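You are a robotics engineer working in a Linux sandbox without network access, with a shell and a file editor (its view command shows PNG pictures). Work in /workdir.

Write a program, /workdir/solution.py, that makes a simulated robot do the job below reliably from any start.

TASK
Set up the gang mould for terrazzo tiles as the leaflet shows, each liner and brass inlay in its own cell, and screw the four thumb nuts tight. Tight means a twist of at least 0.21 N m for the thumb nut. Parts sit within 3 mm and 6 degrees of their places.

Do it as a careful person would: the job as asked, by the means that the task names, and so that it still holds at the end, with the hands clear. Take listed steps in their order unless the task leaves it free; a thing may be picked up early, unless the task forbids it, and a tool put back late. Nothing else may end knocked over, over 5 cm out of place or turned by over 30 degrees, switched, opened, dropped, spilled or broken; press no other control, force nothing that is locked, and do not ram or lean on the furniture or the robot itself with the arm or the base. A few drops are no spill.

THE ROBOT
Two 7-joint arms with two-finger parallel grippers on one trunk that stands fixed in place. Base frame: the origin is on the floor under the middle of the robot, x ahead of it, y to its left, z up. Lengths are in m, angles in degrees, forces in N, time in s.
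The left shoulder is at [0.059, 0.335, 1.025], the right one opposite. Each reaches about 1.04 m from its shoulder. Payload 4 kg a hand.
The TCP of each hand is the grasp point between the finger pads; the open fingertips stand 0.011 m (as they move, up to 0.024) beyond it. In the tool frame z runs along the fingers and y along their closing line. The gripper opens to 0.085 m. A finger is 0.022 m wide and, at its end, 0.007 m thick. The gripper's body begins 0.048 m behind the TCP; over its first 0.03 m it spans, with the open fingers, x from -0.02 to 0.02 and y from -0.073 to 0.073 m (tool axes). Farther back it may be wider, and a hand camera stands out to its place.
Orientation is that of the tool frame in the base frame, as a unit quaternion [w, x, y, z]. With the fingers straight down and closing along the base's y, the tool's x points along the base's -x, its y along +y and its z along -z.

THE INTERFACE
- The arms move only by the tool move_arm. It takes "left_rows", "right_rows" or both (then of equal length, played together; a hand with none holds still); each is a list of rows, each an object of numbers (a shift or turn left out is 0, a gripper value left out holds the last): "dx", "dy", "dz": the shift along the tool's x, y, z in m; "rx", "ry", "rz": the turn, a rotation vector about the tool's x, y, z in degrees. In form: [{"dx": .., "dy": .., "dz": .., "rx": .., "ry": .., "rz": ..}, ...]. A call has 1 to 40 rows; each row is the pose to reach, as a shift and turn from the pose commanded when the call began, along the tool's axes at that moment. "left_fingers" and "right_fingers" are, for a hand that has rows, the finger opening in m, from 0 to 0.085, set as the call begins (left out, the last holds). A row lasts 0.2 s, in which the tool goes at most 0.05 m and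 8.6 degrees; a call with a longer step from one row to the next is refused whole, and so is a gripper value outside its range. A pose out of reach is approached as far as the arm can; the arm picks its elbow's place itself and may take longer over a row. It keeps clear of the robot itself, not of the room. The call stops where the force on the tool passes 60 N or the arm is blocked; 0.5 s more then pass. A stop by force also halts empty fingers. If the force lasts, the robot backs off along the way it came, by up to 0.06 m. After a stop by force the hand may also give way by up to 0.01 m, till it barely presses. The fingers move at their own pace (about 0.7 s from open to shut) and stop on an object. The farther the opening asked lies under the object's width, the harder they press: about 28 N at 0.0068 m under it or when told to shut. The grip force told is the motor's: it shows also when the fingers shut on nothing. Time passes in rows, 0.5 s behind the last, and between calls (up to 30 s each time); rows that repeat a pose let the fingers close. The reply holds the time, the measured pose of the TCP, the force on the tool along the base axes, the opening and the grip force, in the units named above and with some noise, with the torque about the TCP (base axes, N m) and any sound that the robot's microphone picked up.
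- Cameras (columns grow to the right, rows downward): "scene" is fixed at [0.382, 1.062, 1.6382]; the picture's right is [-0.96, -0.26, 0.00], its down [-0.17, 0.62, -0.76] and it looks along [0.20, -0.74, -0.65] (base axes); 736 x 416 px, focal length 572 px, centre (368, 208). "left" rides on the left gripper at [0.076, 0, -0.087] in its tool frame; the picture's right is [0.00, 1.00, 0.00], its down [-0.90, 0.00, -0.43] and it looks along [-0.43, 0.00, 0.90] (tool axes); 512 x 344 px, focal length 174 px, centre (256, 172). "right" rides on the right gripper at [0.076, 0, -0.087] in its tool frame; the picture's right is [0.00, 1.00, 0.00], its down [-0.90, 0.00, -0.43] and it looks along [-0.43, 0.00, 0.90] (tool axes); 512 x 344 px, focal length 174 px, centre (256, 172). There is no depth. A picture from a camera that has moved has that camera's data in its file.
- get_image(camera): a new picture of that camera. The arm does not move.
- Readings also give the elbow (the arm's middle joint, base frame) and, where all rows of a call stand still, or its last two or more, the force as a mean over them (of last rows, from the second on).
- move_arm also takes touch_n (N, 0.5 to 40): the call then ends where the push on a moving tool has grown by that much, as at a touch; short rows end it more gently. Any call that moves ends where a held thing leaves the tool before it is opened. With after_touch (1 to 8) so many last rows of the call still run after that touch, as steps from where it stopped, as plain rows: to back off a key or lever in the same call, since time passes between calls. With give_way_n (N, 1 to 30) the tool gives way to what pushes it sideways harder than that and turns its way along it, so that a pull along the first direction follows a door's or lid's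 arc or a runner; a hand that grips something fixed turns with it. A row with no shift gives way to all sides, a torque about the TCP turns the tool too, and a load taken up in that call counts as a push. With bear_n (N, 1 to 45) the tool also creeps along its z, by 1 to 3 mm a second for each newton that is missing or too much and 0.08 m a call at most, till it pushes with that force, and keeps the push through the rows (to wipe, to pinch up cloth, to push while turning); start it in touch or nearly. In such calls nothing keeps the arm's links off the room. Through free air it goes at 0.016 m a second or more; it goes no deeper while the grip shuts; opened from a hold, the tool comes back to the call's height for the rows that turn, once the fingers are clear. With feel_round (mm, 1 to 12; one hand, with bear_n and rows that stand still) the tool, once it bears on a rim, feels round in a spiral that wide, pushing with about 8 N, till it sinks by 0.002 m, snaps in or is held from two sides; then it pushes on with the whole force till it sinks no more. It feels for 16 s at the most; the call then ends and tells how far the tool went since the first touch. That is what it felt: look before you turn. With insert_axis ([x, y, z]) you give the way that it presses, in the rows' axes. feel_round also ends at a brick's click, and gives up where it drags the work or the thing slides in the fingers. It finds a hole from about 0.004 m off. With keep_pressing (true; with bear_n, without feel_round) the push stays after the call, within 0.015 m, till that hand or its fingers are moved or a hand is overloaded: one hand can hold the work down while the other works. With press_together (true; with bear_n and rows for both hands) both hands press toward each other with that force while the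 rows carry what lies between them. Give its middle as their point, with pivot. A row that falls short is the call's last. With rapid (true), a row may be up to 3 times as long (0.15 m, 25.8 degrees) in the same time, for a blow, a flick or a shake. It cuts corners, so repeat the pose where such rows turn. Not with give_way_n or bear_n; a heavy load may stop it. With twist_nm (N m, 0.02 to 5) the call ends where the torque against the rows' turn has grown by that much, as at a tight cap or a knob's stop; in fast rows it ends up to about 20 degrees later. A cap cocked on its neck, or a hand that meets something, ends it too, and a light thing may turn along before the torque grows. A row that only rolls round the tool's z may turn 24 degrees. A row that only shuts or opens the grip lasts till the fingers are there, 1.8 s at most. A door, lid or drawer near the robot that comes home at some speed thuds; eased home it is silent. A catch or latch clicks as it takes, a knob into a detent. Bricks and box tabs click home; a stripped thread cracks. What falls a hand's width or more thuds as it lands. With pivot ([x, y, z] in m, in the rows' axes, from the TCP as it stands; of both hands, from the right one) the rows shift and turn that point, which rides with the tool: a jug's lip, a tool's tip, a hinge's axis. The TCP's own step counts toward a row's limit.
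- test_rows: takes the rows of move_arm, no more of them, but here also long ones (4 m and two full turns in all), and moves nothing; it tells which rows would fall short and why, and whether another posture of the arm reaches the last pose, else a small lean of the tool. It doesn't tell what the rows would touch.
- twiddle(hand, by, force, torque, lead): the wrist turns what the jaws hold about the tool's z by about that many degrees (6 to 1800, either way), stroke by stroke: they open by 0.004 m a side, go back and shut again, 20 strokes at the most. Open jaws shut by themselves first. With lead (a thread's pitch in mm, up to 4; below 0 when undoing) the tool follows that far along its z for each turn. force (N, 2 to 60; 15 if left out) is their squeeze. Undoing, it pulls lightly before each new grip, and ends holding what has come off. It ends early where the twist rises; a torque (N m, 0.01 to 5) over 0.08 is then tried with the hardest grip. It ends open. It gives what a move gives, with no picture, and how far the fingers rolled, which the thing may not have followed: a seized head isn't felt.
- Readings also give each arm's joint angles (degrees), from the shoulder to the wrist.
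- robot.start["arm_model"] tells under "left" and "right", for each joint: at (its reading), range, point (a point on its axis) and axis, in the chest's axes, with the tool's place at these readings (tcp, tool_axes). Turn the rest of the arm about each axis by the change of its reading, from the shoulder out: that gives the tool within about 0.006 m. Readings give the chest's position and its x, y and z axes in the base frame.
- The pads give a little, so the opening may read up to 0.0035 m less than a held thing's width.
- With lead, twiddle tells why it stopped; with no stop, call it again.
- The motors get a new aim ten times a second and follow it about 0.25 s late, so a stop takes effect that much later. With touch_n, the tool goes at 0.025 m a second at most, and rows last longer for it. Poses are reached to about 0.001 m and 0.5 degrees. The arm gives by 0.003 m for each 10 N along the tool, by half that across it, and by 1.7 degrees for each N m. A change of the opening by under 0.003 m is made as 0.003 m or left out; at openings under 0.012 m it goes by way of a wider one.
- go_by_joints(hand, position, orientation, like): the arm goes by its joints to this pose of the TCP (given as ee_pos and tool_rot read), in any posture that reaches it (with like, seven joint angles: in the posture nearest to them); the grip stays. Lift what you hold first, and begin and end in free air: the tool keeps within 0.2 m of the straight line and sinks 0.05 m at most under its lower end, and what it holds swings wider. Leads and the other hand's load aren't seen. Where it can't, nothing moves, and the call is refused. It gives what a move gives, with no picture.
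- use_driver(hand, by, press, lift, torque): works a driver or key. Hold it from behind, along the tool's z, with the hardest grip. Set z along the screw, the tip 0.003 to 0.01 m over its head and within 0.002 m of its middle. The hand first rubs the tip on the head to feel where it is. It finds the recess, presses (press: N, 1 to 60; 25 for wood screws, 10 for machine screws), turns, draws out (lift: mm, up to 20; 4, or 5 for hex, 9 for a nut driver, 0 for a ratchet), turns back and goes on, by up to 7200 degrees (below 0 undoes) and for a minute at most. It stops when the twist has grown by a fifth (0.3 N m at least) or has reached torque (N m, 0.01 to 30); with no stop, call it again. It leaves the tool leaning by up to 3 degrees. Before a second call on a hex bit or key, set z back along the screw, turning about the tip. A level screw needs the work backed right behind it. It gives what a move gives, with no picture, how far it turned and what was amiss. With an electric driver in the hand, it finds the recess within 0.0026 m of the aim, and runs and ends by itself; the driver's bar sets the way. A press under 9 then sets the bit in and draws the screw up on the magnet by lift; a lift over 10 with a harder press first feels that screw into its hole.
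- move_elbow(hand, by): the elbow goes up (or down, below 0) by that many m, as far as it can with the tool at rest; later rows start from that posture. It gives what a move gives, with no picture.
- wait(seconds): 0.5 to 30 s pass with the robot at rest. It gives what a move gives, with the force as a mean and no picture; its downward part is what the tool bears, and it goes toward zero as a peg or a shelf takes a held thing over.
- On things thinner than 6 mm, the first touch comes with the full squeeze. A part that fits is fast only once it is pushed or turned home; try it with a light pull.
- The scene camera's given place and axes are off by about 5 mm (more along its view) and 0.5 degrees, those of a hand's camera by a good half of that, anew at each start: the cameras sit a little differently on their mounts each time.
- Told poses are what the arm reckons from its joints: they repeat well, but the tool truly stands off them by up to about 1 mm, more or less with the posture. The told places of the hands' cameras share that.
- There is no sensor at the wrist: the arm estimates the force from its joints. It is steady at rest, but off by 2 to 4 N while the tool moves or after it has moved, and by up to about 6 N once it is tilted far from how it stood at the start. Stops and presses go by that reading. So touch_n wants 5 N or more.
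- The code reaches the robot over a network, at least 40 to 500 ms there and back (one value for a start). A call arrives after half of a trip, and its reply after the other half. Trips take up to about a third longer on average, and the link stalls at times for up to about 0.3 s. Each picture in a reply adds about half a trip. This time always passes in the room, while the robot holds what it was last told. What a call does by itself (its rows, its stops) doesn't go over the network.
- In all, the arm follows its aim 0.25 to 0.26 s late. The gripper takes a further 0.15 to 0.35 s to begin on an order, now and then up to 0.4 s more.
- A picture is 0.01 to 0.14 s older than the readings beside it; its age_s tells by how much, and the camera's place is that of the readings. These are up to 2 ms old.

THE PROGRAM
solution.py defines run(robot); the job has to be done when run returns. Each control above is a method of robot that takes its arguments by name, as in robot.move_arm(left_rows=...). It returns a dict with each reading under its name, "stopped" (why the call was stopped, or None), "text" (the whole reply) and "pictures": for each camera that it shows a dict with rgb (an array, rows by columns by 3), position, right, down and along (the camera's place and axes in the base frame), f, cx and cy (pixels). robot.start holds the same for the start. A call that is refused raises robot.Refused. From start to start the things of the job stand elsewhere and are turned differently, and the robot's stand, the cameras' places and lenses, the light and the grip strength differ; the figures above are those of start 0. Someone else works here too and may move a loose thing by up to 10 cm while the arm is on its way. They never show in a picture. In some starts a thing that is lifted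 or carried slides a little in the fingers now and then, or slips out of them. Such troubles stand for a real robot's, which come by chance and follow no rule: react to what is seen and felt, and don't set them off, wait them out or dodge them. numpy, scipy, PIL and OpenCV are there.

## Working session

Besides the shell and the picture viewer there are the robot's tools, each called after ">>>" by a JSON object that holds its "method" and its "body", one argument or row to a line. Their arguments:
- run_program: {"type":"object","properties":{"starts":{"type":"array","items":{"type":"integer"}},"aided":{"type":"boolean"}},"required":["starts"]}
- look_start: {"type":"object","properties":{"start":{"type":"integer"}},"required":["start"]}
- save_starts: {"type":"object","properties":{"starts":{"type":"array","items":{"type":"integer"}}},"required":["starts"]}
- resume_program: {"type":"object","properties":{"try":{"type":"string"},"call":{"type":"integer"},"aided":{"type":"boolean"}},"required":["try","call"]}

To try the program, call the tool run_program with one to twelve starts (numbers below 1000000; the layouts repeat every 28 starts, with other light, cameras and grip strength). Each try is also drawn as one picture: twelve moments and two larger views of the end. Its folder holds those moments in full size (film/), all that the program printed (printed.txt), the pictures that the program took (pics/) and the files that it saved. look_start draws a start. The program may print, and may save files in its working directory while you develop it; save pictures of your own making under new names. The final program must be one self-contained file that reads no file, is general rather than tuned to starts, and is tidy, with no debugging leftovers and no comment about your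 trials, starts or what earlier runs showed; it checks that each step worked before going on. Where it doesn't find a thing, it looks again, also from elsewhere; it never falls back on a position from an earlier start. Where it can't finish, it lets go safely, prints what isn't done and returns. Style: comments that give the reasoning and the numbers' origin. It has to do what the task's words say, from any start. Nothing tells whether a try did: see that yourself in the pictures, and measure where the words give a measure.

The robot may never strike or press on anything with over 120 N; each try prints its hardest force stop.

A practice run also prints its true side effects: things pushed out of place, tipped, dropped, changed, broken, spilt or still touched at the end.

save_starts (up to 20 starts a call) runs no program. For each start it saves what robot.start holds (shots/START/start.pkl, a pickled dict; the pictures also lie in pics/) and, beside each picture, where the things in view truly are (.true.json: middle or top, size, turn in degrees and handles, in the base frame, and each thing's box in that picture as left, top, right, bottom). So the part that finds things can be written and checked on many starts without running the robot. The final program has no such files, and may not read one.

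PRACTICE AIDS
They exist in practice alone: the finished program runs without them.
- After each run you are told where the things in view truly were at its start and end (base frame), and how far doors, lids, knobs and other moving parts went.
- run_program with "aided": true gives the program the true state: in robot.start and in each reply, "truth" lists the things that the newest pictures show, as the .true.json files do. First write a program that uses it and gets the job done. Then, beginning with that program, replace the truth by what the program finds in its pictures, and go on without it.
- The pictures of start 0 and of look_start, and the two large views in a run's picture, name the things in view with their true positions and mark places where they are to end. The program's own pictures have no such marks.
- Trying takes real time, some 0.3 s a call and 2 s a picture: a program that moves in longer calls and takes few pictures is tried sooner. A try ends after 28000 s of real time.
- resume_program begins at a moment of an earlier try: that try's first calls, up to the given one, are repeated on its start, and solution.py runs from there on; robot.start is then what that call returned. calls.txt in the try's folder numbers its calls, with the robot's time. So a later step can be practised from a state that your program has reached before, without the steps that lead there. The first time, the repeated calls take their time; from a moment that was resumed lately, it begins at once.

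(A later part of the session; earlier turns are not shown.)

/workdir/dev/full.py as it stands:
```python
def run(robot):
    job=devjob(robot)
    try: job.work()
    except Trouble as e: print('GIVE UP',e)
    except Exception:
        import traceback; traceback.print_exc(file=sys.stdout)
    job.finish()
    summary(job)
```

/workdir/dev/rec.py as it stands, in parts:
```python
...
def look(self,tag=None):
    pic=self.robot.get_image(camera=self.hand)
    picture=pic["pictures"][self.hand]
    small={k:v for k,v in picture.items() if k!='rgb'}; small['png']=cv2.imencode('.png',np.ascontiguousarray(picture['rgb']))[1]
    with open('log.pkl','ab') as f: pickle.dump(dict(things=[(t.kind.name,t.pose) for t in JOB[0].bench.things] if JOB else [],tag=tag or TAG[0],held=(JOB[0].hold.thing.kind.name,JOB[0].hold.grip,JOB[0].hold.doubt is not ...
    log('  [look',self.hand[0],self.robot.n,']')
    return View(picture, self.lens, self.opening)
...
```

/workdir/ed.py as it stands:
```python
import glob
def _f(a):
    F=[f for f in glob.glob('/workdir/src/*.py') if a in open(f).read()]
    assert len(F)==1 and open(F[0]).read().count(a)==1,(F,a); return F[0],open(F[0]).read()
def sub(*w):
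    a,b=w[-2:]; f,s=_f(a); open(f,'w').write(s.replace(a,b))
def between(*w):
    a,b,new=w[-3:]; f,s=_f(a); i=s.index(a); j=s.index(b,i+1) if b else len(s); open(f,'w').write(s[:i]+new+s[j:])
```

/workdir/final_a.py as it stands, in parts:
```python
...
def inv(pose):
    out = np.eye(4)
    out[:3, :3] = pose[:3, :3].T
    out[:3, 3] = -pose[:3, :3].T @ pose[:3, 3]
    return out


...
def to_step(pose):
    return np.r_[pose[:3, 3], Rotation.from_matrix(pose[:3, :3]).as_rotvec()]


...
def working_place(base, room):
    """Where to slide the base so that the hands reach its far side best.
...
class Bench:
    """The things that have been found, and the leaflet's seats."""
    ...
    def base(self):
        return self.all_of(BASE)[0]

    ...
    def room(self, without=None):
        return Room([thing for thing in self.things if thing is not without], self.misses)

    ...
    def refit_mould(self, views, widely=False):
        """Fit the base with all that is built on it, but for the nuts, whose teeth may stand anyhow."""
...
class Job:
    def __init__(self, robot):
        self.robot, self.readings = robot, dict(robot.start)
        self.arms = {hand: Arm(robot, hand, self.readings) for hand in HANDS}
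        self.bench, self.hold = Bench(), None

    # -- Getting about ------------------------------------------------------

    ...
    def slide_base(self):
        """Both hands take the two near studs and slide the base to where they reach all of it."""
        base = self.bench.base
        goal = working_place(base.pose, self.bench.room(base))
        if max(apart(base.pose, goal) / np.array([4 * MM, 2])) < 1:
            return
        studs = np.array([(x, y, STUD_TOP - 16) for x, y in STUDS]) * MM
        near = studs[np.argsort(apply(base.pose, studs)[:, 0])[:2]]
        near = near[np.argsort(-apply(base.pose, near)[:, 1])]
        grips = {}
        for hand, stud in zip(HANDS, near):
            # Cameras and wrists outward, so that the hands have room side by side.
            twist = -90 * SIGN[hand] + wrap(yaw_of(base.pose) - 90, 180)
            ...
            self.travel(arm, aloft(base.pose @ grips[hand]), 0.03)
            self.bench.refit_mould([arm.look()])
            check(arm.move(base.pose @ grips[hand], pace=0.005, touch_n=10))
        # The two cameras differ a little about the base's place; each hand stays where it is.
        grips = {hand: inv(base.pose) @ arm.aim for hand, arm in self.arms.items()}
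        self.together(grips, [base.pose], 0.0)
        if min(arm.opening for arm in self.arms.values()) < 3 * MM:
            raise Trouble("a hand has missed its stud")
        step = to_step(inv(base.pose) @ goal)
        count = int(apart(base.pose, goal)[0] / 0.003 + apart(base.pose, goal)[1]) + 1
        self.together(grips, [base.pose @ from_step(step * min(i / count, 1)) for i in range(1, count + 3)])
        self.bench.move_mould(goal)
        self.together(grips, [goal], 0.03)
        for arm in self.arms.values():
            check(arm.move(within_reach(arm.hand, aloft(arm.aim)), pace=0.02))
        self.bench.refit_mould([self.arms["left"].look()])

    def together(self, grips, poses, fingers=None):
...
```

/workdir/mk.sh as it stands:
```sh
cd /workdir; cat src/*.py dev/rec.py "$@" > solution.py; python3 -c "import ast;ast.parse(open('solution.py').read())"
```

View /workdir/v/b.png

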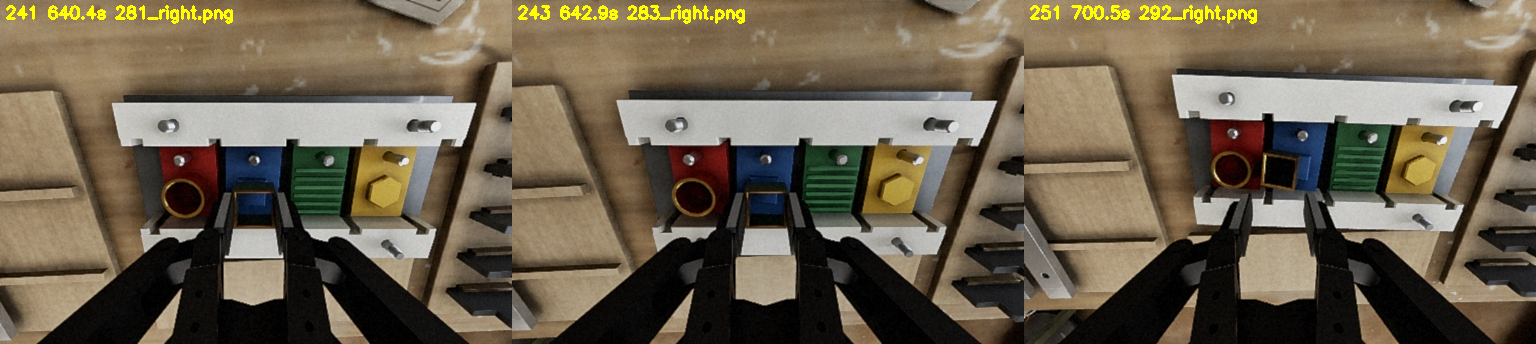

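View /workdir/v/c.png

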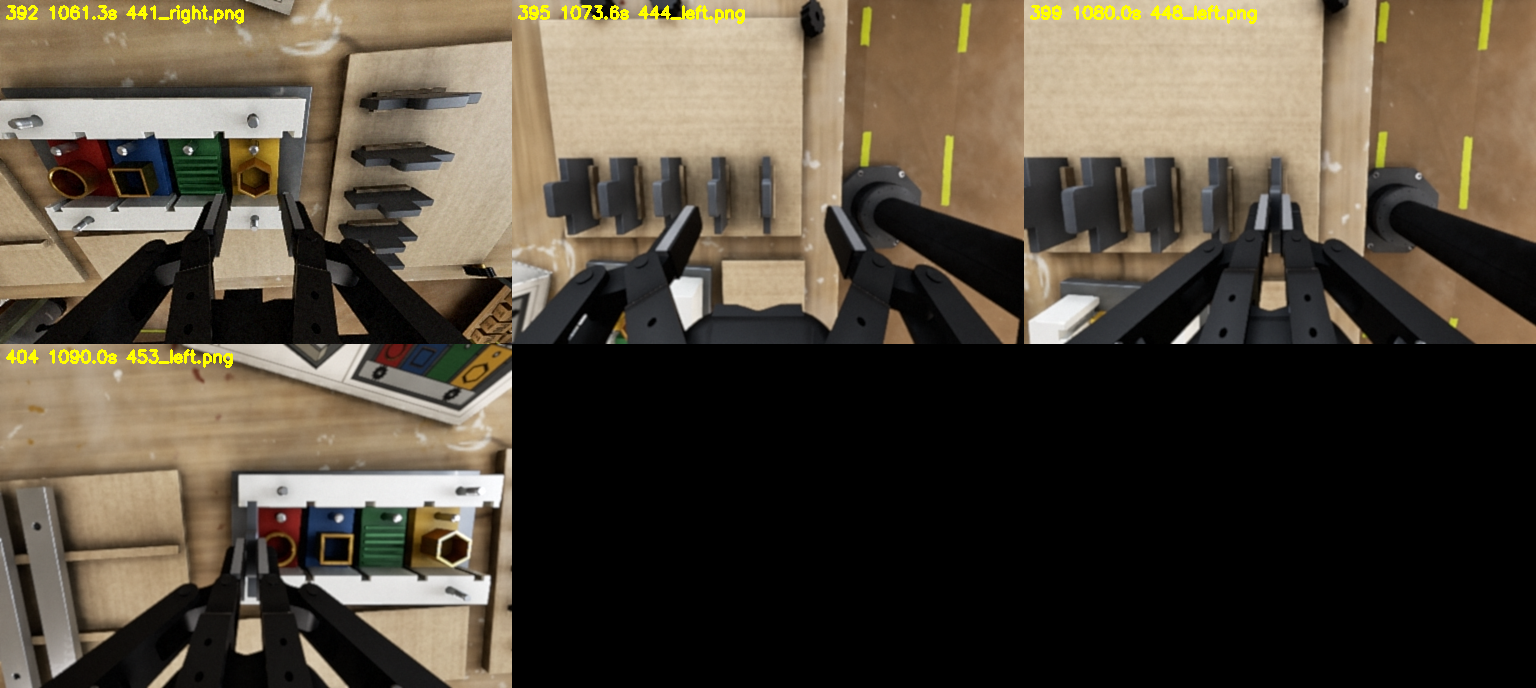

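```bash
cd /workdir && python3 - <<'E'
from ed import *
sub("""        self.bench, self.hold = Bench(), None
""","""        self.bench, self.hold = Bench(), None
        self.station = None   # where the base is slid to
""")
sub("""        goal = working_place(base.pose, self.bench.room(base))
""","""        # A second attempt keeps the goal of the first, or the two slides would add up.
        goal = working_place(base.pose, self.bench.room(base)) if self.station is None else self.station
""")
sub("""        step = to_step(inv(base.pose) @ goal)
        count""","""        step, self.station = to_step(inv(base.pose) @ goal), goal
        count""")
sub("""        self.bench.refit_mould([self.arms["left"].look()])
""","""        self.bench.refit_mould([self.arms["left"].look()], widely=True)   # the soft arms let it lag behind
""")
E
cat dev/rec.py | head -70; bash mk.sh dev/full.py
```

```text
import pickle, time, os, sys, builtins
EVENTS=[]
def print(*a):
    t=' '.join(map(str,a)); EVENTS.append(t); log('!!',t)
def log(*a):
    with open('trace.txt','a') as f: builtins.print(*a,file=f)
def summary(job):
    builtins.print('seats',sum(bool(s.thing) for s in job.bench.seats),'tight',sum(s.tight for s in job.bench.seats),'calls',job.robot.n,'cpu',round(time.process_time()))
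    for e in EVENTS[-12:]: builtins.print(e[:150])
class Spy:
    """counts calls, logs pictures"""
    def __init__(s,robot): s.r=robot; s.start=robot.start; s.Refused=robot.Refused; s.n=0; s.last=None
    def __getattr__(s,k):
        f=getattr(s.r,k)
        def g(**kw):
            s.n+=1
            try: s.last=f(**kw)
            except s.Refused as e: print('REFUSED',k,e); raise
            with open('replies.txt','a') as h: builtins.print('#',s.n,k,{a:(b if not a.endswith('rows') else (len(b),[round(x*(1000 if i<3 else 1),1) for i,x in enumerate(b[-1].values())])) for a,b in kw.items()},'\n',s.last.get('text'),file=h)
            return s.last
        return g
_look=Arm.look
TAG=['']; JOB=[]
def look(self,tag=None):
    pic=self.robot.get_image(camera=self.hand)
    picture=pic["pictures"][self.hand]
    small={k:v for k,v in picture.items() if k!='rgb'}; small['png']=cv2.imencode('.png',np.ascontiguousarray(picture['rgb']))[1]
    with open('log.pkl','ab') as f: pickle.dump(dict(things=[(t.kind.name,t.pose) for t in JOB[0].bench.things] if JOB else [],tag=tag or TAG[0],held=(JOB[0].hold.thing.kind.name,JOB[0].hold.grip,JOB[0].hold.doubt is not Hold.PUSHED) if JOB and JOB[0].hold else None,cam=self.hand,pic=small,mount=self.lens.mount.copy(),wood=self.lens.wood,opening=self.opening,truth=pic.get('truth'),t=self.readings['time_s'],J=self.joints,aim=self.aim,n=getattr(self.robot,'n',0)),f)
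    log('  [look',self.hand[0],self.robot.n,']')
    return View(picture, self.lens, self.opening)
Arm.look=look
np.set_printoptions(suppress=True,linewidth=200)
def pp(T): return f"[{T[0,3]*1000:.1f} {T[1,3]*1000:.1f} {T[2,3]*1000:.1f}] yaw {yaw_of(T):.1f} tilt {tilt_of(T):.1f}"
def ps(T):
    s=to_step(T); return str(np.round(np.r_[s[:3]*1000,s[3:]/DEG],2))
def state(a,tag=''):
    e=to_step(a.pose@inv(a.aim)); log(tag,a.hand[0],np.round(a.pose[:3,3]*1000,1),'e',np.round((a.pose[:3,3]-a.aim[:3,3])*1000,1),np.round(e[3:]/DEG,2),'F',np.round(a.force,1),'Tq',a.readings[a.hand+'_ft_torque'],'w',round(a.opening*1000,1),a.readings[a.hand+'_gripper_force'],'t',a.readings['time_s'],(a.readings['stopped'] or '')[:70].replace('stopped in row','').replace('the force on the tool changed by as much as was','TOUCH'),[v for k,v in a.readings.items() if 'sound' in k or 'hear' in k] or '')
def note(*w):
    log(' ',*[(pp(x) if np.linalg.norm(x[:3,3])>.2 else ps(x)) if isinstance(x,np.ndarray) and x.shape==(4,4) else (round(float(x),2) if isinstance(x,(float,np.floating)) else x) for x in w])
ALLK={k.name:k for k in [BASE,SIDES,STRAPS,DIVIDERS,NUTS,TRAY,LINER_TRAY,RACK,CRADLE,*LINERS.values(),*INLAYS.values()]}
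def dump(job,name):
    b=job.bench
    d=dict(things=[(t.kind.name,t.pose) for t in b.things],seats=[b.things.index(s.thing) if s.thing else None for s in b.seats],
           arms={h:(a.aim,a.doubt,a.lens.mount,a.lens.wood) for h,a in job.arms.items()},readings={k:v for k,v in job.readings.items() if k not in('pictures','truth')},n=job.robot.n,nuts=[(s.turned,s.tight) for s in b.seats])
    pickle.dump(d,open(f'ck_{name}.pkl','wb')); log('== checkpoint',name,'call',job.robot.n,'t',job.readings['time_s'],'cpu',round(time.process_time()))
def restore(job,f):
    d=pickle.load(open(f,'rb')); b=job.bench
    b.things=[Thing(ALLK[n],p) for n,p in d['things']]
    for s,i in zip(b.seats,d['seats']): s.thing=None if i is None else b.things[i]
    for t in [b.base]+[s.thing for s in b.seats if s.thing]: t.pose=levelled(t.pose)
    for h,a in job.arms.items(): a.aim,a.doubt,a.lens.mount,a.lens.wood=d['arms'][h]
    job.readings.update(d['readings']); job.robot.n=d['n']
    for s,n in zip(b.seats,d.get('nuts',[])): s.turned,s.tight=n
def devjob(robot,f=None):
    r=Spy(robot); st=r.start
    if f: r.start=dict(pickle.load(open(f,'rb'))['readings'])
    job=Job(r); JOB.append(job)
    if f: restore(job,f)
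    return job
def autock(robot,pat='*'):
    import glob
    def d(f):
        r=pickle.load(open(f,'rb'))['readings']; s=robot.start
        return sum(np.abs(np.array(r[k])-s[k]).sum() for k in ('left_joint angles','right_joint angles'))+abs(r['time_s']-s['time_s'])*.02
    f=min(glob.glob(f'/workdir/runs/{pat}/ck_*.pkl'),key=d); log('resuming',f,d(f)); builtins.print('resuming',f,round(d(f),2)); return f
```

>>> {"method": "run_program", "body": {
  "starts": [141,152,153,154,155,156,157,158,159,160,161,162]
}}

```text
start 141: the program ran to its end; ended at 2872 s after 1096 calls; force stops 0; side effects: none; picture: runs/044_start141/film.png
truly, at the start (base frame, m): gang mould base middle [0.745, 0.014, 0.767], turned -89.0 degrees; slotted side middle [0.685, 0.214, 0.771], turned 0.0 degrees; clamp strap middle [0.685, 0.386, 0.761], turned 0.0 degrees; slotted side middle [0.685, 0.271, 0.771], turned 0.0 degrees; clamp strap middle [0.685, 0.329, 0.761], turned 0.0 degrees; divider middle [0.585, -0.245, 0.77], turned -90.0 degrees; divider middle [0.635, -0.245, 0.77], turned -90.0 degrees; divider middle [0.685, -0.245, 0.77], turned -90.0 degrees; divider middle [0.735, -0.245, 0.77], turned -90.0 degrees; divider middle [0.785, -0.245, 0.77], turned -90.0 degrees; round inlay middle [0.566, -0.34, 0.758], turned -28.0 degrees; red liner middle [0.59, -0.044, 0.756], turned -90.0 degrees; square inlay middle [0.626, -0.333, 0.758], turned -78.0 degrees; blue liner middle [0.617, 0.1, 0.756], turned -19.0 degrees; green liner middle [0.602, -0.135, 0.755], turned 75.0 degrees; hexagon inlay middle [0.735, -0.349, 0.758], turned 159.0 degrees
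truly, at the end (base frame, m): gang mould base middle [0.736, -0.016, 0.767], turned -94.0 degrees; slotted side middle [0.685, -0.013, 0.765], turned -94.0 degrees; clamp strap middle [0.786, -0.019, 0.783], turned 86.0 degrees; slotted side middle [0.786, -0.018, 0.765], turned 86.0 degrees; clamp strap middle [0.686, -0.012, 0.783], turned -93.0 degrees; divider middle [0.744, 0.1, 0.772], turned -3.0 degrees; divider middle [0.731, -0.074, 0.772], turned 177.0 degrees; divider middle [0.74, 0.042, 0.772], turned -3.0 degrees; divider middle [0.736, -0.016, 0.772], turned -3.0 degrees; divider middle [0.728, -0.131, 0.772], turned -3.0 degrees; round inlay middle [0.734, 0.071, 0.769], turned -107.0 degrees; red liner middle [0.741, 0.071, 0.758], turned -93.0 degrees; square inlay middle [0.73, 0.013, 0.769], turned 177.0 degrees; blue liner middle [0.738, 0.013, 0.758], turned -93.0 degrees; green liner middle [0.734, -0.044, 0.757], turned -94.0 degrees; hexagon inlay middle [0.722, -0.103, 0.769], turned -155.0 degrees
seats 20 tight 4 calls 1096 cpu 216
799 s: stopped in row 3 (right hand): the held thing left the tool; the commanded pose is now the measured one
1288 s: stopped in row 1 (right hand): the held thing left the tool; the commanded pose is now the measured one

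start 152: the program ran to its end; ended at 1884 s after 869 calls; force stops 0; side effects: none; picture: runs/044_start152/film.png
truly, at the start (base frame, m): gang mould base middle [0.749, 0.034, 0.767], turned -90.0 degrees; slotted side middle [0.675, 0.264, 0.771], turned 3.0 degrees; clamp strap middle [0.664, 0.435, 0.761], turned 3.0 degrees; slotted side middle [0.671, 0.321, 0.771], turned 3.0 degrees; clamp strap middle [0.668, 0.379, 0.761], turned 3.0 degrees; divider middle [0.585, -0.195, 0.77], turned -90.0 degrees; divider middle [0.635, -0.195, 0.77], turned -90.0 degrees; divider middle [0.685, -0.195, 0.77], turned -90.0 degrees; divider middle [0.735, -0.195, 0.77], turned -90.0 degrees; divider middle [0.785, -0.195, 0.77], turned -90.0 degrees; round inlay middle [0.795, -0.289, 0.758], turned 14.0 degrees; red liner middle [0.585, 0.002, 0.756], turned -94.0 degrees; square inlay middle [0.613, -0.307, 0.758], turned -40.0 degrees; blue liner middle [0.544, 0.151, 0.756], turned 82.0 degrees; green liner middle [0.581, -0.076, 0.755], turned -94.0 degrees; hexagon inlay middle [0.538, -0.188, 0.756], turned 118.0 degrees
truly, at the end (base frame, m): gang mould base middle [0.729, 0.02, 0.767], turned -94.0 degrees; slotted side middle [0.78, 0.016, 0.765], turned 86.0 degrees; clamp strap middle [0.78, 0.016, 0.783], turned 85.0 degrees; slotted side middle [0.679, 0.023, 0.765], turned -94.0 degrees; clamp strap middle [0.68, 0.024, 0.783], turned 86.0 degrees; divider middle [0.739, 0.135, 0.772], turned 176.0 degrees; divider middle [0.734, 0.078, 0.772], turned 176.0 degrees; divider middle [0.726, -0.038, 0.772], turned -4.0 degrees; divider middle [0.731, 0.02, 0.772], turned 176.0 degrees; divider middle [0.721, -0.095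, 0.772], turned -4.0 degrees; round inlay middle [0.729, 0.108, 0.769], turned 84.0 degrees; red liner middle [0.736, 0.107, 0.758], turned -94.0 degrees; square inlay middle [0.724, 0.049, 0.769], turned -94.0 degrees; blue liner middle [0.732, 0.049, 0.758], turned -94.0 degrees; green liner middle [0.727, -0.009, 0.757], turned -95.0 degrees; hexagon inlay middle [0.715, -0.066, 0.769], turned 146.0 degrees
seats 20 tight 4 calls 869 cpu 114

start 153: the program ran to its end; ended at 2038 s after 975 calls; force stops 0; side effects: none; picture: runs/044_start153/film.png
truly, at the start (base frame, m): gang mould base middle [0.748, -0.025, 0.767], turned -90.0 degrees; slotted side middle [0.727, 0.214, 0.771], turned -180.0 degrees; clamp strap middle [0.669, 0.401, 0.761], turned 1.0 degrees; slotted side middle [0.672, 0.286, 0.771], turned 1.0 degrees; clamp strap middle [0.67, 0.344, 0.761], turned 1.0 degrees; divider middle [0.585, -0.245, 0.77], turned -90.0 degrees; divider middle [0.635, -0.245, 0.77], turned -90.0 degrees; divider middle [0.685, -0.245, 0.77], turned -90.0 degrees; divider middle [0.735, -0.245, 0.77], turned -90.0 degrees; divider middle [0.785, -0.245, 0.77], turned -90.0 degrees; round inlay middle [0.816, -0.323, 0.758], turned 73.0 degrees; red liner middle [0.594, -0.034, 0.756], turned -89.0 degrees; square inlay middle [0.741, -0.32, 0.758], turned 20.0 degrees; blue liner middle [0.628, 0.13, 0.756], turned 6.0 degrees; green liner middle [0.589, -0.133, 0.755], turned -89.0 degrees; hexagon inlay middle [0.538, -0.368, 0.756], turned -33.0 degrees
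truly, at the end (base frame, m): gang mould base middle [0.738, -0.033, 0.767], turned -94.0 degrees; slotted side middle [0.789, -0.037, 0.765], turned 86.0 degrees; clamp strap middle [0.789, -0.037, 0.783], turned 86.0 degrees; slotted side middle [0.688, -0.031, 0.765], turned -94.0 degrees; clamp strap middle [0.688, -0.031, 0.783], turned -94.0 degrees; divider middle [0.746, 0.082, 0.772], turned -3.0 degrees; divider middle [0.738, -0.034, 0.772], turned -3.0 degrees; divider middle [0.736, -0.092, 0.772], turned -3.0 degrees; divider middle [0.742, 0.024, 0.772], turned 177.0 degrees; divider middle [0.732, -0.15, 0.772], turned -3.0 degrees; round inlay middle [0.737, 0.054, 0.769], turned 108.0 degrees; red liner middle [0.744, 0.053, 0.758], turned -93.0 degrees; square inlay middle [0.733, -0.005, 0.769], turned 87.0 degrees; blue liner middle [0.74, -0.005, 0.758], turned -93.0 degrees; green liner middle [0.737, -0.063, 0.757], turned -94.0 degrees; hexagon inlay middle [0.725, -0.121, 0.769], turned -153.0 degrees
seats 20 tight 4 calls 975 cpu 167
379 s: stopped in row 5 (right hand): the held thing left the tool; the commanded pose is now the measured one
620 s: stopped in row 3 (right hand): the held thing left the tool; the commanded pose is now the measured one

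start 154: the program ran to its end; ended at 2092 s after 969 calls; force stops 0; side effects: none; picture: runs/044_start154/film.png
truly, at the start (base frame, m): gang mould base middle [0.746, 0.024, 0.767], turned -91.0 degrees; slotted side middle [0.718, 0.251, 0.771], turned 178.0 degrees; clamp strap middle [0.686, 0.443, 0.761], turned -2.0 degrees; slotted side middle [0.681, 0.328, 0.771], turned -2.0 degrees; clamp strap middle [0.683, 0.386, 0.761], turned -2.0 degrees; divider middle [0.585, -0.195, 0.77], turned -90.0 degrees; divider middle [0.635, -0.195, 0.77], turned -90.0 degrees; divider middle [0.685, -0.195, 0.77], turned -90.0 degrees; divider middle [0.735, -0.195, 0.77], turned -90.0 degrees; divider middle [0.785, -0.195, 0.77], turned -90.0 degrees; round inlay middle [0.619, -0.307, 0.758], turned -89.0 degrees; red liner middle [0.59, 0.006, 0.756], turned -90.0 degrees; square inlay middle [0.534, -0.166, 0.756], turned 127.0 degrees; blue liner middle [0.616, 0.169, 0.756], turned -160.0 degrees; green liner middle [0.567, -0.084, 0.755], turned 162.0 degrees; hexagon inlay middle [0.685, -0.284, 0.758], turned -90.0 degrees
truly, at the end (base frame, m): gang mould base middle [0.745, 0.059, 0.767], turned -82.0 degrees; slotted side middle [0.794, 0.065, 0.765], turned 98.0 degrees; clamp strap middle [0.695, 0.052, 0.783], turned -82.0 degrees; slotted side middle [0.695, 0.052, 0.765], turned -82.0 degrees; clamp strap middle [0.795, 0.066, 0.783], turned -82.0 degrees; divider middle [0.73, 0.173, 0.772], turned -172.0 degrees; divider middle [0.737, 0.116, 0.772], turned -172.0 degrees; divider middle [0.753, 0.001, 0.772], turned 8.0 degrees; divider middle [0.744, 0.058, 0.772], turned -172.0 degrees; divider middle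 [0.761, -0.057, 0.772], turned -172.0 degrees; round inlay middle [0.726, 0.143, 0.769], turned -126.0 degrees; red liner middle [0.733, 0.144, 0.758], turned -82.0 degrees; square inlay middle [0.734, 0.085, 0.769], turned 98.0 degrees; blue liner middle [0.741, 0.087, 0.758], turned -82.0 degrees; green liner middle [0.749, 0.03, 0.757], turned -82.0 degrees; hexagon inlay middle [0.749, -0.029, 0.769], turned -22.0 degrees
seats 20 tight 4 calls 969 cpu 136

start 155: the program ran to its end; ended at 2031 s after 883 calls; force stops 0; side effects: none; picture: runs/044_start155/film.png
truly, at the start (base frame, m): gang mould base middle [0.744, 0.046, 0.767], turned -92.0 degrees; slotted side middle [0.7, 0.265, 0.771], turned 0.0 degrees; clamp strap middle [0.701, 0.437, 0.761], turned 0.0 degrees; slotted side middle [0.7, 0.322, 0.771], turned 0.0 degrees; clamp strap middle [0.701, 0.38, 0.761], turned 0.0 degrees; divider middle [0.585, -0.195, 0.77], turned -90.0 degrees; divider middle [0.635, -0.195, 0.77], turned -90.0 degrees; divider middle [0.685, -0.195, 0.77], turned -90.0 degrees; divider middle [0.735, -0.195, 0.77], turned -90.0 degrees; divider middle [0.785, -0.195, 0.77], turned -90.0 degrees; round inlay middle [0.837, -0.296, 0.755], turned 74.0 degrees; red liner middle [0.552, 0.006, 0.756], turned -49.0 degrees; square inlay middle [0.528, -0.234, 0.754], turned -24.0 degrees; blue liner middle [0.556, 0.167, 0.756], turned 178.0 degrees; green liner middle [0.594, -0.088, 0.755], turned -88.0 degrees; hexagon inlay middle [0.556, -0.313, 0.758], turned 78.0 degrees
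truly, at the end (base frame, m): gang mould base middle [0.737, 0.067, 0.767], turned -87.0 degrees; slotted side middle [0.787, 0.07, 0.765], turned 93.0 degrees; clamp strap middle [0.688, 0.065, 0.783], turned -87.0 degrees; slotted side middle [0.687, 0.064, 0.765], turned -87.0 degrees; clamp strap middle [0.786, 0.07, 0.783], turned -87.0 degrees; divider middle [0.731, 0.182, 0.772], turned -177.0 degrees; divider middle [0.734, 0.125, 0.772], turned -177.0 degrees; divider middle [0.741, 0.009, 0.772], turned 3.0 degrees; divider middle [0.738, 0.067, 0.772], turned -177.0 degrees; divider middle [0.743, -0.049, 0.772], turned 3.0 degrees; round inlay middle [0.725, 0.153, 0.769], turned -120.0 degrees; red liner middle [0.733, 0.154, 0.758], turned -87.0 degrees; square inlay middle [0.728, 0.095, 0.769], turned 3.0 degrees; blue liner middle [0.736, 0.096, 0.758], turned -87.0 degrees; green liner middle [0.739, 0.038, 0.757], turned -87.0 degrees; hexagon inlay middle [0.734, -0.02, 0.769], turned 153.0 degrees
seats 20 tight 4 calls 883 cpu 141

start 156: the program ran to its end; ended at 1813 s after 816 calls; force stops 0; side effects: none; picture: runs/044_start156/film.png
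truly, at the start (base frame, m): gang mould base middle [0.745, -0.055, 0.767], turned -90.0 degrees; slotted side middle [0.716, 0.164, 0.771], turned 3.0 degrees; clamp strap middle [0.708, 0.336, 0.761], turned 3.0 degrees; slotted side middle [0.713, 0.221, 0.771], turned 3.0 degrees; clamp strap middle [0.711, 0.279, 0.761], turned 3.0 degrees; divider middle [0.585, -0.295, 0.77], turned -90.0 degrees; divider middle [0.635, -0.295, 0.77], turned -90.0 degrees; divider middle [0.685, -0.295, 0.77], turned -90.0 degrees; divider middle [0.735, -0.295, 0.77], turned -90.0 degrees; divider middle [0.785, -0.295, 0.77], turned -90.0 degrees; round inlay middle [0.765, -0.384, 0.758], turned -90.0 degrees; red liner middle [0.59, -0.094, 0.756], turned -90.0 degrees; square inlay middle [0.867, -0.398, 0.749], turned -141.0 degrees; blue liner middle [0.56, 0.063, 0.756], turned -103.0 degrees; green liner middle [0.554, -0.183, 0.755], turned -60.0 degrees; hexagon inlay middle [0.703, -0.383, 0.758], turned -69.0 degrees
truly, at the end (base frame, m): gang mould base middle [0.735, -0.079, 0.767], turned -94.0 degrees; slotted side middle [0.785, -0.082, 0.765], turned 86.0 degrees; clamp strap middle [0.685, -0.075, 0.783], turned -95.0 degrees; slotted side middle [0.685, -0.075, 0.765], turned -94.0 degrees; clamp strap middle [0.786, -0.083, 0.783], turned 85.0 degrees; divider middle [0.74, -0.021, 0.772], turned -4.0 degrees; divider middle [0.731, -0.136, 0.772], turned -4.0 degrees; divider middle [0.736, -0.078, 0.772], turned -4.0 degrees; divider middle [0.744, 0.037, 0.772], turned -4.0 degrees; divider middle [0.726, -0.194, 0.772], turned -4.0 degrees; round inlay middle [0.734, 0.008, 0.769], turned -49.0 degrees; red liner middle [0.742, 0.008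, 0.758], turned -93.0 degrees; square inlay middle [0.73, -0.05, 0.769], turned 176.0 degrees; blue liner middle [0.738, -0.05, 0.758], turned -94.0 degrees; green liner middle [0.733, -0.108, 0.757], turned -94.0 degrees; hexagon inlay middle [0.722, -0.164, 0.769], turned -155.0 degrees
seats 20 tight 4 calls 816 cpu 92

start 157: the program ran to its end; ended at 2426 s after 1074 calls; force stops 0; side effects: none; picture: runs/044_start157/film.png
truly, at the start (base frame, m): gang mould base middle [0.749, 0.044, 0.767], turned -89.0 degrees; slotted side middle [0.685, 0.264, 0.771], turned 0.0 degrees; clamp strap middle [0.685, 0.436, 0.761], turned 0.0 degrees; slotted side middle [0.685, 0.321, 0.771], turned 0.0 degrees; clamp strap middle [0.685, 0.379, 0.761], turned 0.0 degrees; divider middle [0.585, -0.195, 0.77], turned -90.0 degrees; divider middle [0.635, -0.195, 0.77], turned -90.0 degrees; divider middle [0.685, -0.195, 0.77], turned -90.0 degrees; divider middle [0.735, -0.195, 0.77], turned -90.0 degrees; divider middle [0.785, -0.195, 0.77], turned -90.0 degrees; round inlay middle [0.533, -0.238, 0.755], turned -34.0 degrees; red liner middle [0.59, 0.006, 0.756], turned -90.0 degrees; square inlay middle [0.529, -0.308, 0.755], turned -47.0 degrees; blue liner middle [0.619, 0.171, 0.756], turned 151.0 degrees; green liner middle [0.56, -0.075, 0.755], turned 98.0 degrees; hexagon inlay middle [0.614, -0.276, 0.758], turned 16.0 degrees
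truly, at the end (base frame, m): gang mould base middle [0.747, 0.039, 0.767], turned -83.0 degrees; slotted side middle [0.696, 0.033, 0.765], turned -83.0 degrees; clamp strap middle [0.696, 0.033, 0.783], turned -83.0 degrees; slotted side middle [0.796, 0.045, 0.765], turned 97.0 degrees; clamp strap middle [0.797, 0.046, 0.783], turned -83.0 degrees; divider middle [0.733, 0.154, 0.772], turned -173.0 degrees; divider middle [0.74, 0.096, 0.772], turned -173.0 degrees; divider middle [0.754, -0.019, 0.772], turned 7.0 degrees; divider middle [0.747, 0.038, 0.772], turned -173.0 degrees; divider middle [0.76, -0.077, 0.772], turned -173.0 degrees; round inlay middle [0.728, 0.124, 0.769], turned 111.0 degrees; red liner middle [0.736, 0.125, 0.758], turned -83.0 degrees; square inlay middle [0.735, 0.066, 0.769], turned 6.0 degrees; blue liner middle [0.743, 0.068, 0.758], turned -84.0 degrees; green liner middle [0.75, 0.01, 0.757], turned -83.0 degrees; hexagon inlay middle [0.749, -0.049, 0.769], turned -83.0 degrees
seats 20 tight 4 calls 1074 cpu 238
401 s: the hand did not get to the yellow liner
1663 s: stopped in row 7 (right hand): the held thing left the tool; the commanded pose is now the measured one

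start 158: the program ran to its end; ended at 2045 s after 889 calls; force stops 0; side effects: none; picture: runs/044_start158/film.png
truly, at the start (base frame, m): gang mould base middle [0.749, 0.07, 0.767], turned -92.0 degrees; slotted side middle [0.685, 0.264, 0.771], turned 0.0 degrees; clamp strap middle [0.685, 0.436, 0.761], turned 0.0 degrees; slotted side middle [0.644, 0.329, 0.771], turned -179.0 degrees; clamp strap middle [0.685, 0.379, 0.761], turned 0.0 degrees; divider middle [0.585, -0.195, 0.77], turned -90.0 degrees; divider middle [0.635, -0.195, 0.77], turned -90.0 degrees; divider middle [0.685, -0.195, 0.77], turned -90.0 degrees; divider middle [0.735, -0.195, 0.77], turned -90.0 degrees; divider middle [0.785, -0.195, 0.77], turned -90.0 degrees; round inlay middle [0.8, -0.279, 0.758], turned -165.0 degrees; red liner middle [0.59, 0.006, 0.756], turned -90.0 degrees; square inlay middle [0.605, -0.284, 0.758], turned -90.0 degrees; blue liner middle [0.579, 0.191, 0.756], turned 93.0 degrees; green liner middle [0.611, -0.082, 0.755], turned 133.0 degrees; hexagon inlay middle [0.533, -0.169, 0.755], turned -32.0 degrees
truly, at the end (base frame, m): gang mould base middle [0.735, 0.077, 0.767], turned -86.0 degrees; slotted side middle [0.684, 0.072, 0.765], turned -86.0 degrees; clamp strap middle [0.684, 0.073, 0.783], turned -86.0 degrees; slotted side middle [0.785, 0.08, 0.765], turned 94.0 degrees; clamp strap middle [0.785, 0.08, 0.783], turned -86.0 degrees; divider middle [0.727, 0.192, 0.772], turned -175.0 degrees; divider middle [0.731, 0.134, 0.772], turned -176.0 degrees; divider middle [0.74, 0.018, 0.772], turned 4.0 degrees; divider middle [0.735, 0.077, 0.772], turned -176.0 degrees; divider middle [0.744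, -0.039, 0.772], turned 5.0 degrees; round inlay middle [0.721, 0.163, 0.769], turned -85.0 degrees; red liner middle [0.728, 0.163, 0.758], turned -86.0 degrees; square inlay middle [0.724, 0.104, 0.769], turned -175.0 degrees; blue liner middle [0.732, 0.105, 0.758], turned -85.0 degrees; green liner middle [0.737, 0.048, 0.757], turned -85.0 degrees; hexagon inlay middle [0.732, -0.012, 0.769], turned 154.0 degrees
seats 20 tight 4 calls 889 cpu 138
315 s: stopped in row 15 (left hand): the force on the tool changed by as much as was asked; the commanded pose now lies on the row's line, as far alo

start 159: the program ran to its end; ended at 2171 s after 936 calls; force stops 0; side effects: none; picture: runs/044_start159/film.png
truly, at the start (base frame, m): gang mould base middle [0.743, -0.074, 0.767], turned -92.0 degrees; slotted side middle [0.7, 0.163, 0.771], turned 0.0 degrees; clamp strap middle [0.699, 0.335, 0.761], turned 0.0 degrees; slotted side middle [0.651, 0.224, 0.771], turned -178.0 degrees; clamp strap middle [0.699, 0.278, 0.761], turned 0.0 degrees; divider middle [0.585, -0.295, 0.77], turned -90.0 degrees; divider middle [0.635, -0.295, 0.77], turned -90.0 degrees; divider middle [0.685, -0.295, 0.77], turned -90.0 degrees; divider middle [0.735, -0.295, 0.77], turned -90.0 degrees; divider middle [0.785, -0.295, 0.77], turned -90.0 degrees; round inlay middle [0.874, -0.379, 0.749], turned 169.0 degrees; red liner middle [0.59, -0.094, 0.756], turned -90.0 degrees; square inlay middle [0.699, -0.382, 0.758], turned -24.0 degrees; blue liner middle [0.533, 0.061, 0.755], turned 157.0 degrees; green liner middle [0.59, -0.172, 0.755], turned -90.0 degrees; hexagon inlay middle [0.537, -0.378, 0.756], turned -85.0 degrees
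truly, at the end (base frame, m): gang mould base middle [0.733, -0.082, 0.767], turned -94.0 degrees; slotted side middle [0.783, -0.084, 0.765], turned 86.0 degrees; clamp strap middle [0.783, -0.084, 0.783], turned 86.0 degrees; slotted side middle [0.683, -0.077, 0.765], turned -94.0 degrees; clamp strap middle [0.683, -0.079, 0.783], turned -94.0 degrees; divider middle [0.733, -0.081, 0.772], turned -4.0 degrees; divider middle [0.729, -0.138, 0.772], turned -4.0 degrees; divider middle [0.738, -0.023, 0.772], turned -4.0 degrees; divider middle [0.742, 0.034, 0.772], turned -4.0 degrees; divider middle [0.726, -0.196, 0.772], turned -4.0 degrees; round inlay middle [0.732, 0.006, 0.769], turned 165.0 degrees; red liner middle [0.739, 0.005, 0.758], turned -94.0 degrees; square inlay middle [0.726, -0.053, 0.769], turned -4.0 degrees; blue liner middle [0.734, -0.053, 0.758], turned -94.0 degrees; green liner middle [0.731, -0.11, 0.757], turned -94.0 degrees; hexagon inlay middle [0.72, -0.167, 0.769], turned -33.0 degrees
seats 20 tight 4 calls 936 cpu 187
1167 s: the fingers did not close on the thumb nut

start 160: the program ran to its end; ended at 2428 s after 1081 calls; force stops 0; side effects: none; picture: runs/044_start160/film.png
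truly, at the start (base frame, m): gang mould base middle [0.746, 0.066, 0.767], turned -91.0 degrees; slotted side middle [0.672, 0.263, 0.771], turned 174.0 degrees; clamp strap middle [0.669, 0.447, 0.761], turned -5.0 degrees; slotted side middle [0.659, 0.333, 0.771], turned -5.0 degrees; clamp strap middle [0.664, 0.39, 0.761], turned -5.0 degrees; divider middle [0.585, -0.195, 0.77], turned -90.0 degrees; divider middle [0.635, -0.195, 0.77], turned -90.0 degrees; divider middle [0.685, -0.195, 0.77], turned -90.0 degrees; divider middle [0.735, -0.195, 0.77], turned -90.0 degrees; divider middle [0.785, -0.195, 0.77], turned -90.0 degrees; round inlay middle [0.759, -0.298, 0.758], turned -97.0 degrees; red liner middle [0.594, -0.005, 0.756], turned -90.0 degrees; square inlay middle [0.532, -0.219, 0.755], turned -7.0 degrees; blue liner middle [0.566, 0.159, 0.756], turned 103.0 degrees; green liner middle [0.594, -0.083, 0.755], turned -90.0 degrees; hexagon inlay middle [0.584, -0.28, 0.758], turned -83.0 degrees
truly, at the end (base frame, m): gang mould base middle [0.738, 0.068, 0.767], turned -86.0 degrees; slotted side middle [0.788, 0.071, 0.765], turned 94.0 degrees; clamp strap middle [0.688, 0.066, 0.783], turned -86.0 degrees; slotted side middle [0.688, 0.065, 0.765], turned -86.0 degrees; clamp strap middle [0.788, 0.071, 0.783], turned 94.0 degrees; divider middle [0.731, 0.184, 0.772], turned -176.0 degrees; divider middle [0.735, 0.126, 0.772], turned -176.0 degrees; divider middle [0.738, 0.068, 0.772], turned 3.0 degrees; divider middle [0.746, -0.048, 0.772], turned -176.0 degrees; divider middle [0.742, 0.01, 0.772], turned 3.0 degrees; round inlay middle [0.725, 0.155, 0.769], turned -126.0 degrees; red liner middle [0.733, 0.155, 0.758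], turned -86.0 degrees; square inlay middle [0.729, 0.096, 0.769], turned 3.0 degrees; blue liner middle [0.737, 0.097, 0.758], turned -87.0 degrees; green liner middle [0.74, 0.039, 0.757], turned -86.0 degrees; hexagon inlay middle [0.736, -0.019, 0.769], turned -26.0 degrees
seats 20 tight 4 calls 1081 cpu 215
518 s: the round inlay does not go in
840 s: stopped in row 6 (right hand): the held thing left the tool; the commanded pose is now the measured one
1756 s: stopped in row 6 (right hand): the held thing left the tool; the commanded pose is now the measured one

start 161: the program ran to its end; ended at 1931 s after 878 calls; force stops 0; side effects: none; picture: runs/044_start161/film.png
truly, at the start (base frame, m): gang mould base middle [0.749, 0.03, 0.767], turned -93.0 degrees; slotted side middle [0.655, 0.26, 0.771], turned -4.0 degrees; clamp strap middle [0.667, 0.431, 0.761], turned -4.0 degrees; slotted side middle [0.659, 0.316, 0.771], turned -4.0 degrees; clamp strap middle [0.663, 0.374, 0.761], turned -4.0 degrees; divider middle [0.585, -0.195, 0.77], turned -90.0 degrees; divider middle [0.635, -0.195, 0.77], turned -90.0 degrees; divider middle [0.685, -0.195, 0.77], turned -90.0 degrees; divider middle [0.735, -0.195, 0.77], turned -90.0 degrees; divider middle [0.785, -0.195, 0.77], turned -90.0 degrees; round inlay middle [0.804, -0.302, 0.758], turned 128.0 degrees; red liner middle [0.59, 0.006, 0.756], turned -90.0 degrees; square inlay middle [0.529, -0.338, 0.755], turned 127.0 degrees; blue liner middle [0.59, 0.162, 0.756], turned -90.0 degrees; green liner middle [0.602, -0.084, 0.755], turned 123.0 degrees; hexagon inlay middle [0.709, -0.292, 0.758], turned -117.0 degrees
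truly, at the end (base frame, m): gang mould base middle [0.733, 0.054, 0.767], turned -86.0 degrees; slotted side middle [0.783, 0.056, 0.765], turned 94.0 degrees; clamp strap middle [0.782, 0.057, 0.783], turned -86.0 degrees; slotted side middle [0.683, 0.05, 0.765], turned -86.0 degrees; clamp strap middle [0.683, 0.051, 0.783], turned -86.0 degrees; divider middle [0.725, 0.169, 0.772], turned -177.0 degrees; divider middle [0.729, 0.112, 0.772], turned -177.0 degrees; divider middle [0.737, -0.004, 0.772], turned 3.0 degrees; divider middle [0.734, 0.054, 0.772], turned -177.0 degrees; divider middle [0.739, -0.063, 0.772], turned 3.0 degrees; round inlay middle [0.719, 0.14, 0.769], turned -168.0 degrees; red liner middle [0.727, 0.14, 0.758], turned -86.0 degrees; square inlay middle [0.722, 0.083, 0.769], turned -176.0 degrees; blue liner middle [0.73, 0.083, 0.758], turned -86.0 degrees; green liner middle [0.735, 0.024, 0.757], turned -86.0 degrees; hexagon inlay middle [0.731, -0.035, 0.769], turned 154.0 degrees
seats 20 tight 4 calls 878 cpu 121

start 162: the program ran to its end; ended at 2230 s after 958 calls; force stops 0; side effects: none; picture: runs/044_start162/film.png
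truly, at the start (base frame, m): gang mould base middle [0.746, 0.049, 0.767], turned -92.0 degrees; slotted side middle [0.66, 0.253, 0.771], turned 6.0 degrees; clamp strap middle [0.702, 0.431, 0.761], turned 1.0 degrees; slotted side middle [0.704, 0.316, 0.771], turned 1.0 degrees; clamp strap middle [0.703, 0.374, 0.761], turned 1.0 degrees; divider middle [0.585, -0.195, 0.77], turned -90.0 degrees; divider middle [0.635, -0.195, 0.77], turned -90.0 degrees; divider middle [0.685, -0.195, 0.77], turned -90.0 degrees; divider middle [0.735, -0.195, 0.77], turned -90.0 degrees; divider middle [0.785, -0.195, 0.77], turned -90.0 degrees; round inlay middle [0.67, -0.287, 0.758], turned 75.0 degrees; red liner middle [0.59, 0.006, 0.756], turned -90.0 degrees; square inlay middle [0.53, -0.309, 0.754], turned -168.0 degrees; blue liner middle [0.536, 0.165, 0.756], turned 15.0 degrees; green liner middle [0.607, -0.07, 0.755], turned -122.0 degrees; hexagon inlay middle [0.82, -0.296, 0.758], turned 101.0 degrees
truly, at the end (base frame, m): gang mould base middle [0.73, 0.066, 0.767], turned -88.0 degrees; slotted side middle [0.78, 0.067, 0.765], turned 92.0 degrees; clamp strap middle [0.78, 0.068, 0.783], turned -88.0 degrees; slotted side middle [0.68, 0.064, 0.765], turned -88.0 degrees; clamp strap middle [0.68, 0.064, 0.783], turned -88.0 degrees; divider middle [0.726, 0.182, 0.772], turned -178.0 degrees; divider middle [0.728, 0.124, 0.772], turned -178.0 degrees; divider middle [0.732, 0.008, 0.772], turned 2.0 degrees; divider middle [0.729, 0.065, 0.772], turned -178.0 degrees; divider middle [0.735, -0.05, 0.772], turned 2.0 degrees; round inlay middle [0.719, 0.153, 0.769], turned 3.0 degrees; red liner middle [0.727, 0.153, 0.758], turned -88.0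 degrees; square inlay middle [0.721, 0.095, 0.769], turned -88.0 degrees; blue liner middle [0.729, 0.095, 0.758], turned -88.0 degrees; green liner middle [0.731, 0.037, 0.757], turned -88.0 degrees; hexagon inlay middle [0.725, -0.022, 0.769], turned 93.0 degrees
seats 20 tight 4 calls 958 cpu 166
453 s: the yellow liner has stayed behind
```

```bash
cd /workdir; for s in 141 152 153 154 155 156 157 158 159 160 161 162; do echo -n "$s felt: "; grep -c '^felt' runs/044_start$s/trace.txt; done; f(){ grep -v '\[look\|found\|^stroke' runs/$1/trace.txt | sed -E 's/ Tq \[[^]]*\]//; s/ e \[[^]]*\] \[[^]]*\]//; s/\((left|right) hand\): //' | cut -c1-125; }; f 044_start141 | awk '/checkpoint 6 /,/checkpoint 10 /' | head -90
```

```text
141 felt: 10
152 felt: 5
153 felt: 1
154 felt: 6
155 felt: 5
156 felt: 8
157 felt: 7
158 felt: 8
159 felt: 4
160 felt: 10
161 felt: 6
162 felt: 6
== checkpoint 6 call 203 t 551.2 cpu 93
  plan round inlay right True 0.99 15.0 34.29 6.0 0.0 0.0
  confirm round inlay 0.48 0.41 0.22 0.33 [-0.79 -0.16  0.    0.    0.    0.  ]
gripped 34.3 r [ 566.3 -343.5  778.8] F [0.4 1.1 2.7] w 33.6 27.5 t 566.5  
  held 0.5 0.5 0.43 [ 0.19  0.02  0.02 -0.05  0.05  0.  ]
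  held 0.36 0.36 0.15 [-0.17  0.07 -0.04 -0.01 -0.27  0.  ]
  mould 0.59 0.59 3296 [-1.38 -0.77 -0.54 -0.02  0.06 -0.05]
  seated red liner 0.43 0.57 223 [ 0.36 -0.13 -0.    0.   -0.    0.04]
down 0.4 r [729.7  70.5 789.8] F [-1.4 -0.8  5.2] w 33.6 27.7 t 585.3  
  mould 0.57 0.57 3245 [ 0.09  0.38 -0.36 -0.02  0.04 -0.01]
  seated round inlay 0.49 0.66 208 [ 0.67  0.56 -1.3  -0.07 -0.09  0.08]
== checkpoint 7 call 220 t 589.3 cpu 96
  plan square inlay right True 0.78 10.0 30.0 6.0 0.0 0.0
  confirm square inlay 0.39 0.34 0.17 [-0.09  0.09  0.    0.    0.    0.17]
gripped 30.0 r [ 627.6 -335.6  778.5] F [-0.   0.7  2. ] w 30.4 28.1 t 603.5  
  held 0.41 0.41 0.31 [ 0.16 -0.05  0.06  0.   -0.05 -0.01]
  held 0.38 0.38 0.15 [-0.22 -0.01 -0.11 -0.01 -0.77  0.02]
  mould 0.53 0.53 3664 [ 0.49 -0.07 -0.74 -0.02  0.02 -0.01]
  seated blue liner 0.34 0.48 216 [ 0.23  0.4  -0.03 -0.    0.    0.53]
down -0.5 r [726.7  13.1 788.9] F [-3.1 -1.8  5.6] w 30.4 27.4 t 622.5  
  mould 0.52 0.52 3629 [-0.02  0.37 -0.55 -0.01  0.01  0.05]
  seated square inlay 0.43 0.72 259 [ 0.13  0.53 -0.49  0.3   1.37 -0.49]
== checkpoint 8 call 237 t 626.7 cpu 97
  plan hexagon inlay right True 0.51 -0.0 32.4 6.0 0.0 0.0
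  confirm hexagon inlay 0.45 0.42 [ 0.66 -0.94  0.    0.    0.   -0.57]
gripped 32.4 r [ 736.2 -350.1  776.7] F [ 0.3 -0.7  0.9] w 32.4 27.4 t 640.7  
  held 0.37 0.37 0.29 [ 1.36  0.24 -0.02 -0.08 -0.03  0.02]
  held 0.21 0.21 0.45 [-0.25 -0.19 -0.41  0.01  2.78  0.05]
  held 0.58 0.58 0.43 [ 0.16 -0.04 -0.16  0.02  0.86  0.01]
  mould 0.48 0.48 4214 [ 0.53  0.   -1.    0.07 -0.1  -0.1 ]
  seated yellow liner 0.31 0.48 234 [-0.33  0.12 -0.02  0.   -0.    0.31]
down 0.8 r [ 724.9 -103.2  788.7] F [-1.8 -0.5  7.5] w 32.4 27.7 t 660.9  
  mould 0.5 0.5 4416 [ 0.27 -0.04 -0.82  0.07 -0.07  0.07]
  seated hexagon inlay 0.46 0.61 232 [-0.33 -0.64 -0.42  0.11  0.36  0.14]
== checkpoint 9 call 256 t 664.8 cpu 100
  plan divider 1 left True 1.54 20.0 7.8 6.0 0.0 0.0
  confirm divider 0.32 0.29 [-0.56  0.81  0.    0.    0.    0.3 ]
gripped 7.8 l [ 584.8 -241.1  806. ] F [ 0.5 -0.  -0.1] w 7.9 27.5 t 684.5  
  held 0.43 0.43 0.28 [ 1.16 -0.15 -0.01 -0.03  0.01  0.12]
  held 0.49 0.49 0.4 [-0.12  0.22 -0.08  0.04  0.33 -0.17]
  mould 0.52 0.52 3949 [-0.25  0.1   0.16 -0.   -0.02  0.19]
down 0.1 l [739.7  99.4 807.8] F [1.  1.2 1.3] w 7.9 27.7 t 704.6  
  mould 0.52 0.52 4221 [ 0.2  -0.16  0.05 -0.   -0.   -0.  ]
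  seated divider 1 0.42 0.56 198 [-0.73  0.43  0.72 -0.09 -0.41  0.17]
== checkpoint 10 call 274 t 707.9 cpu 103
```

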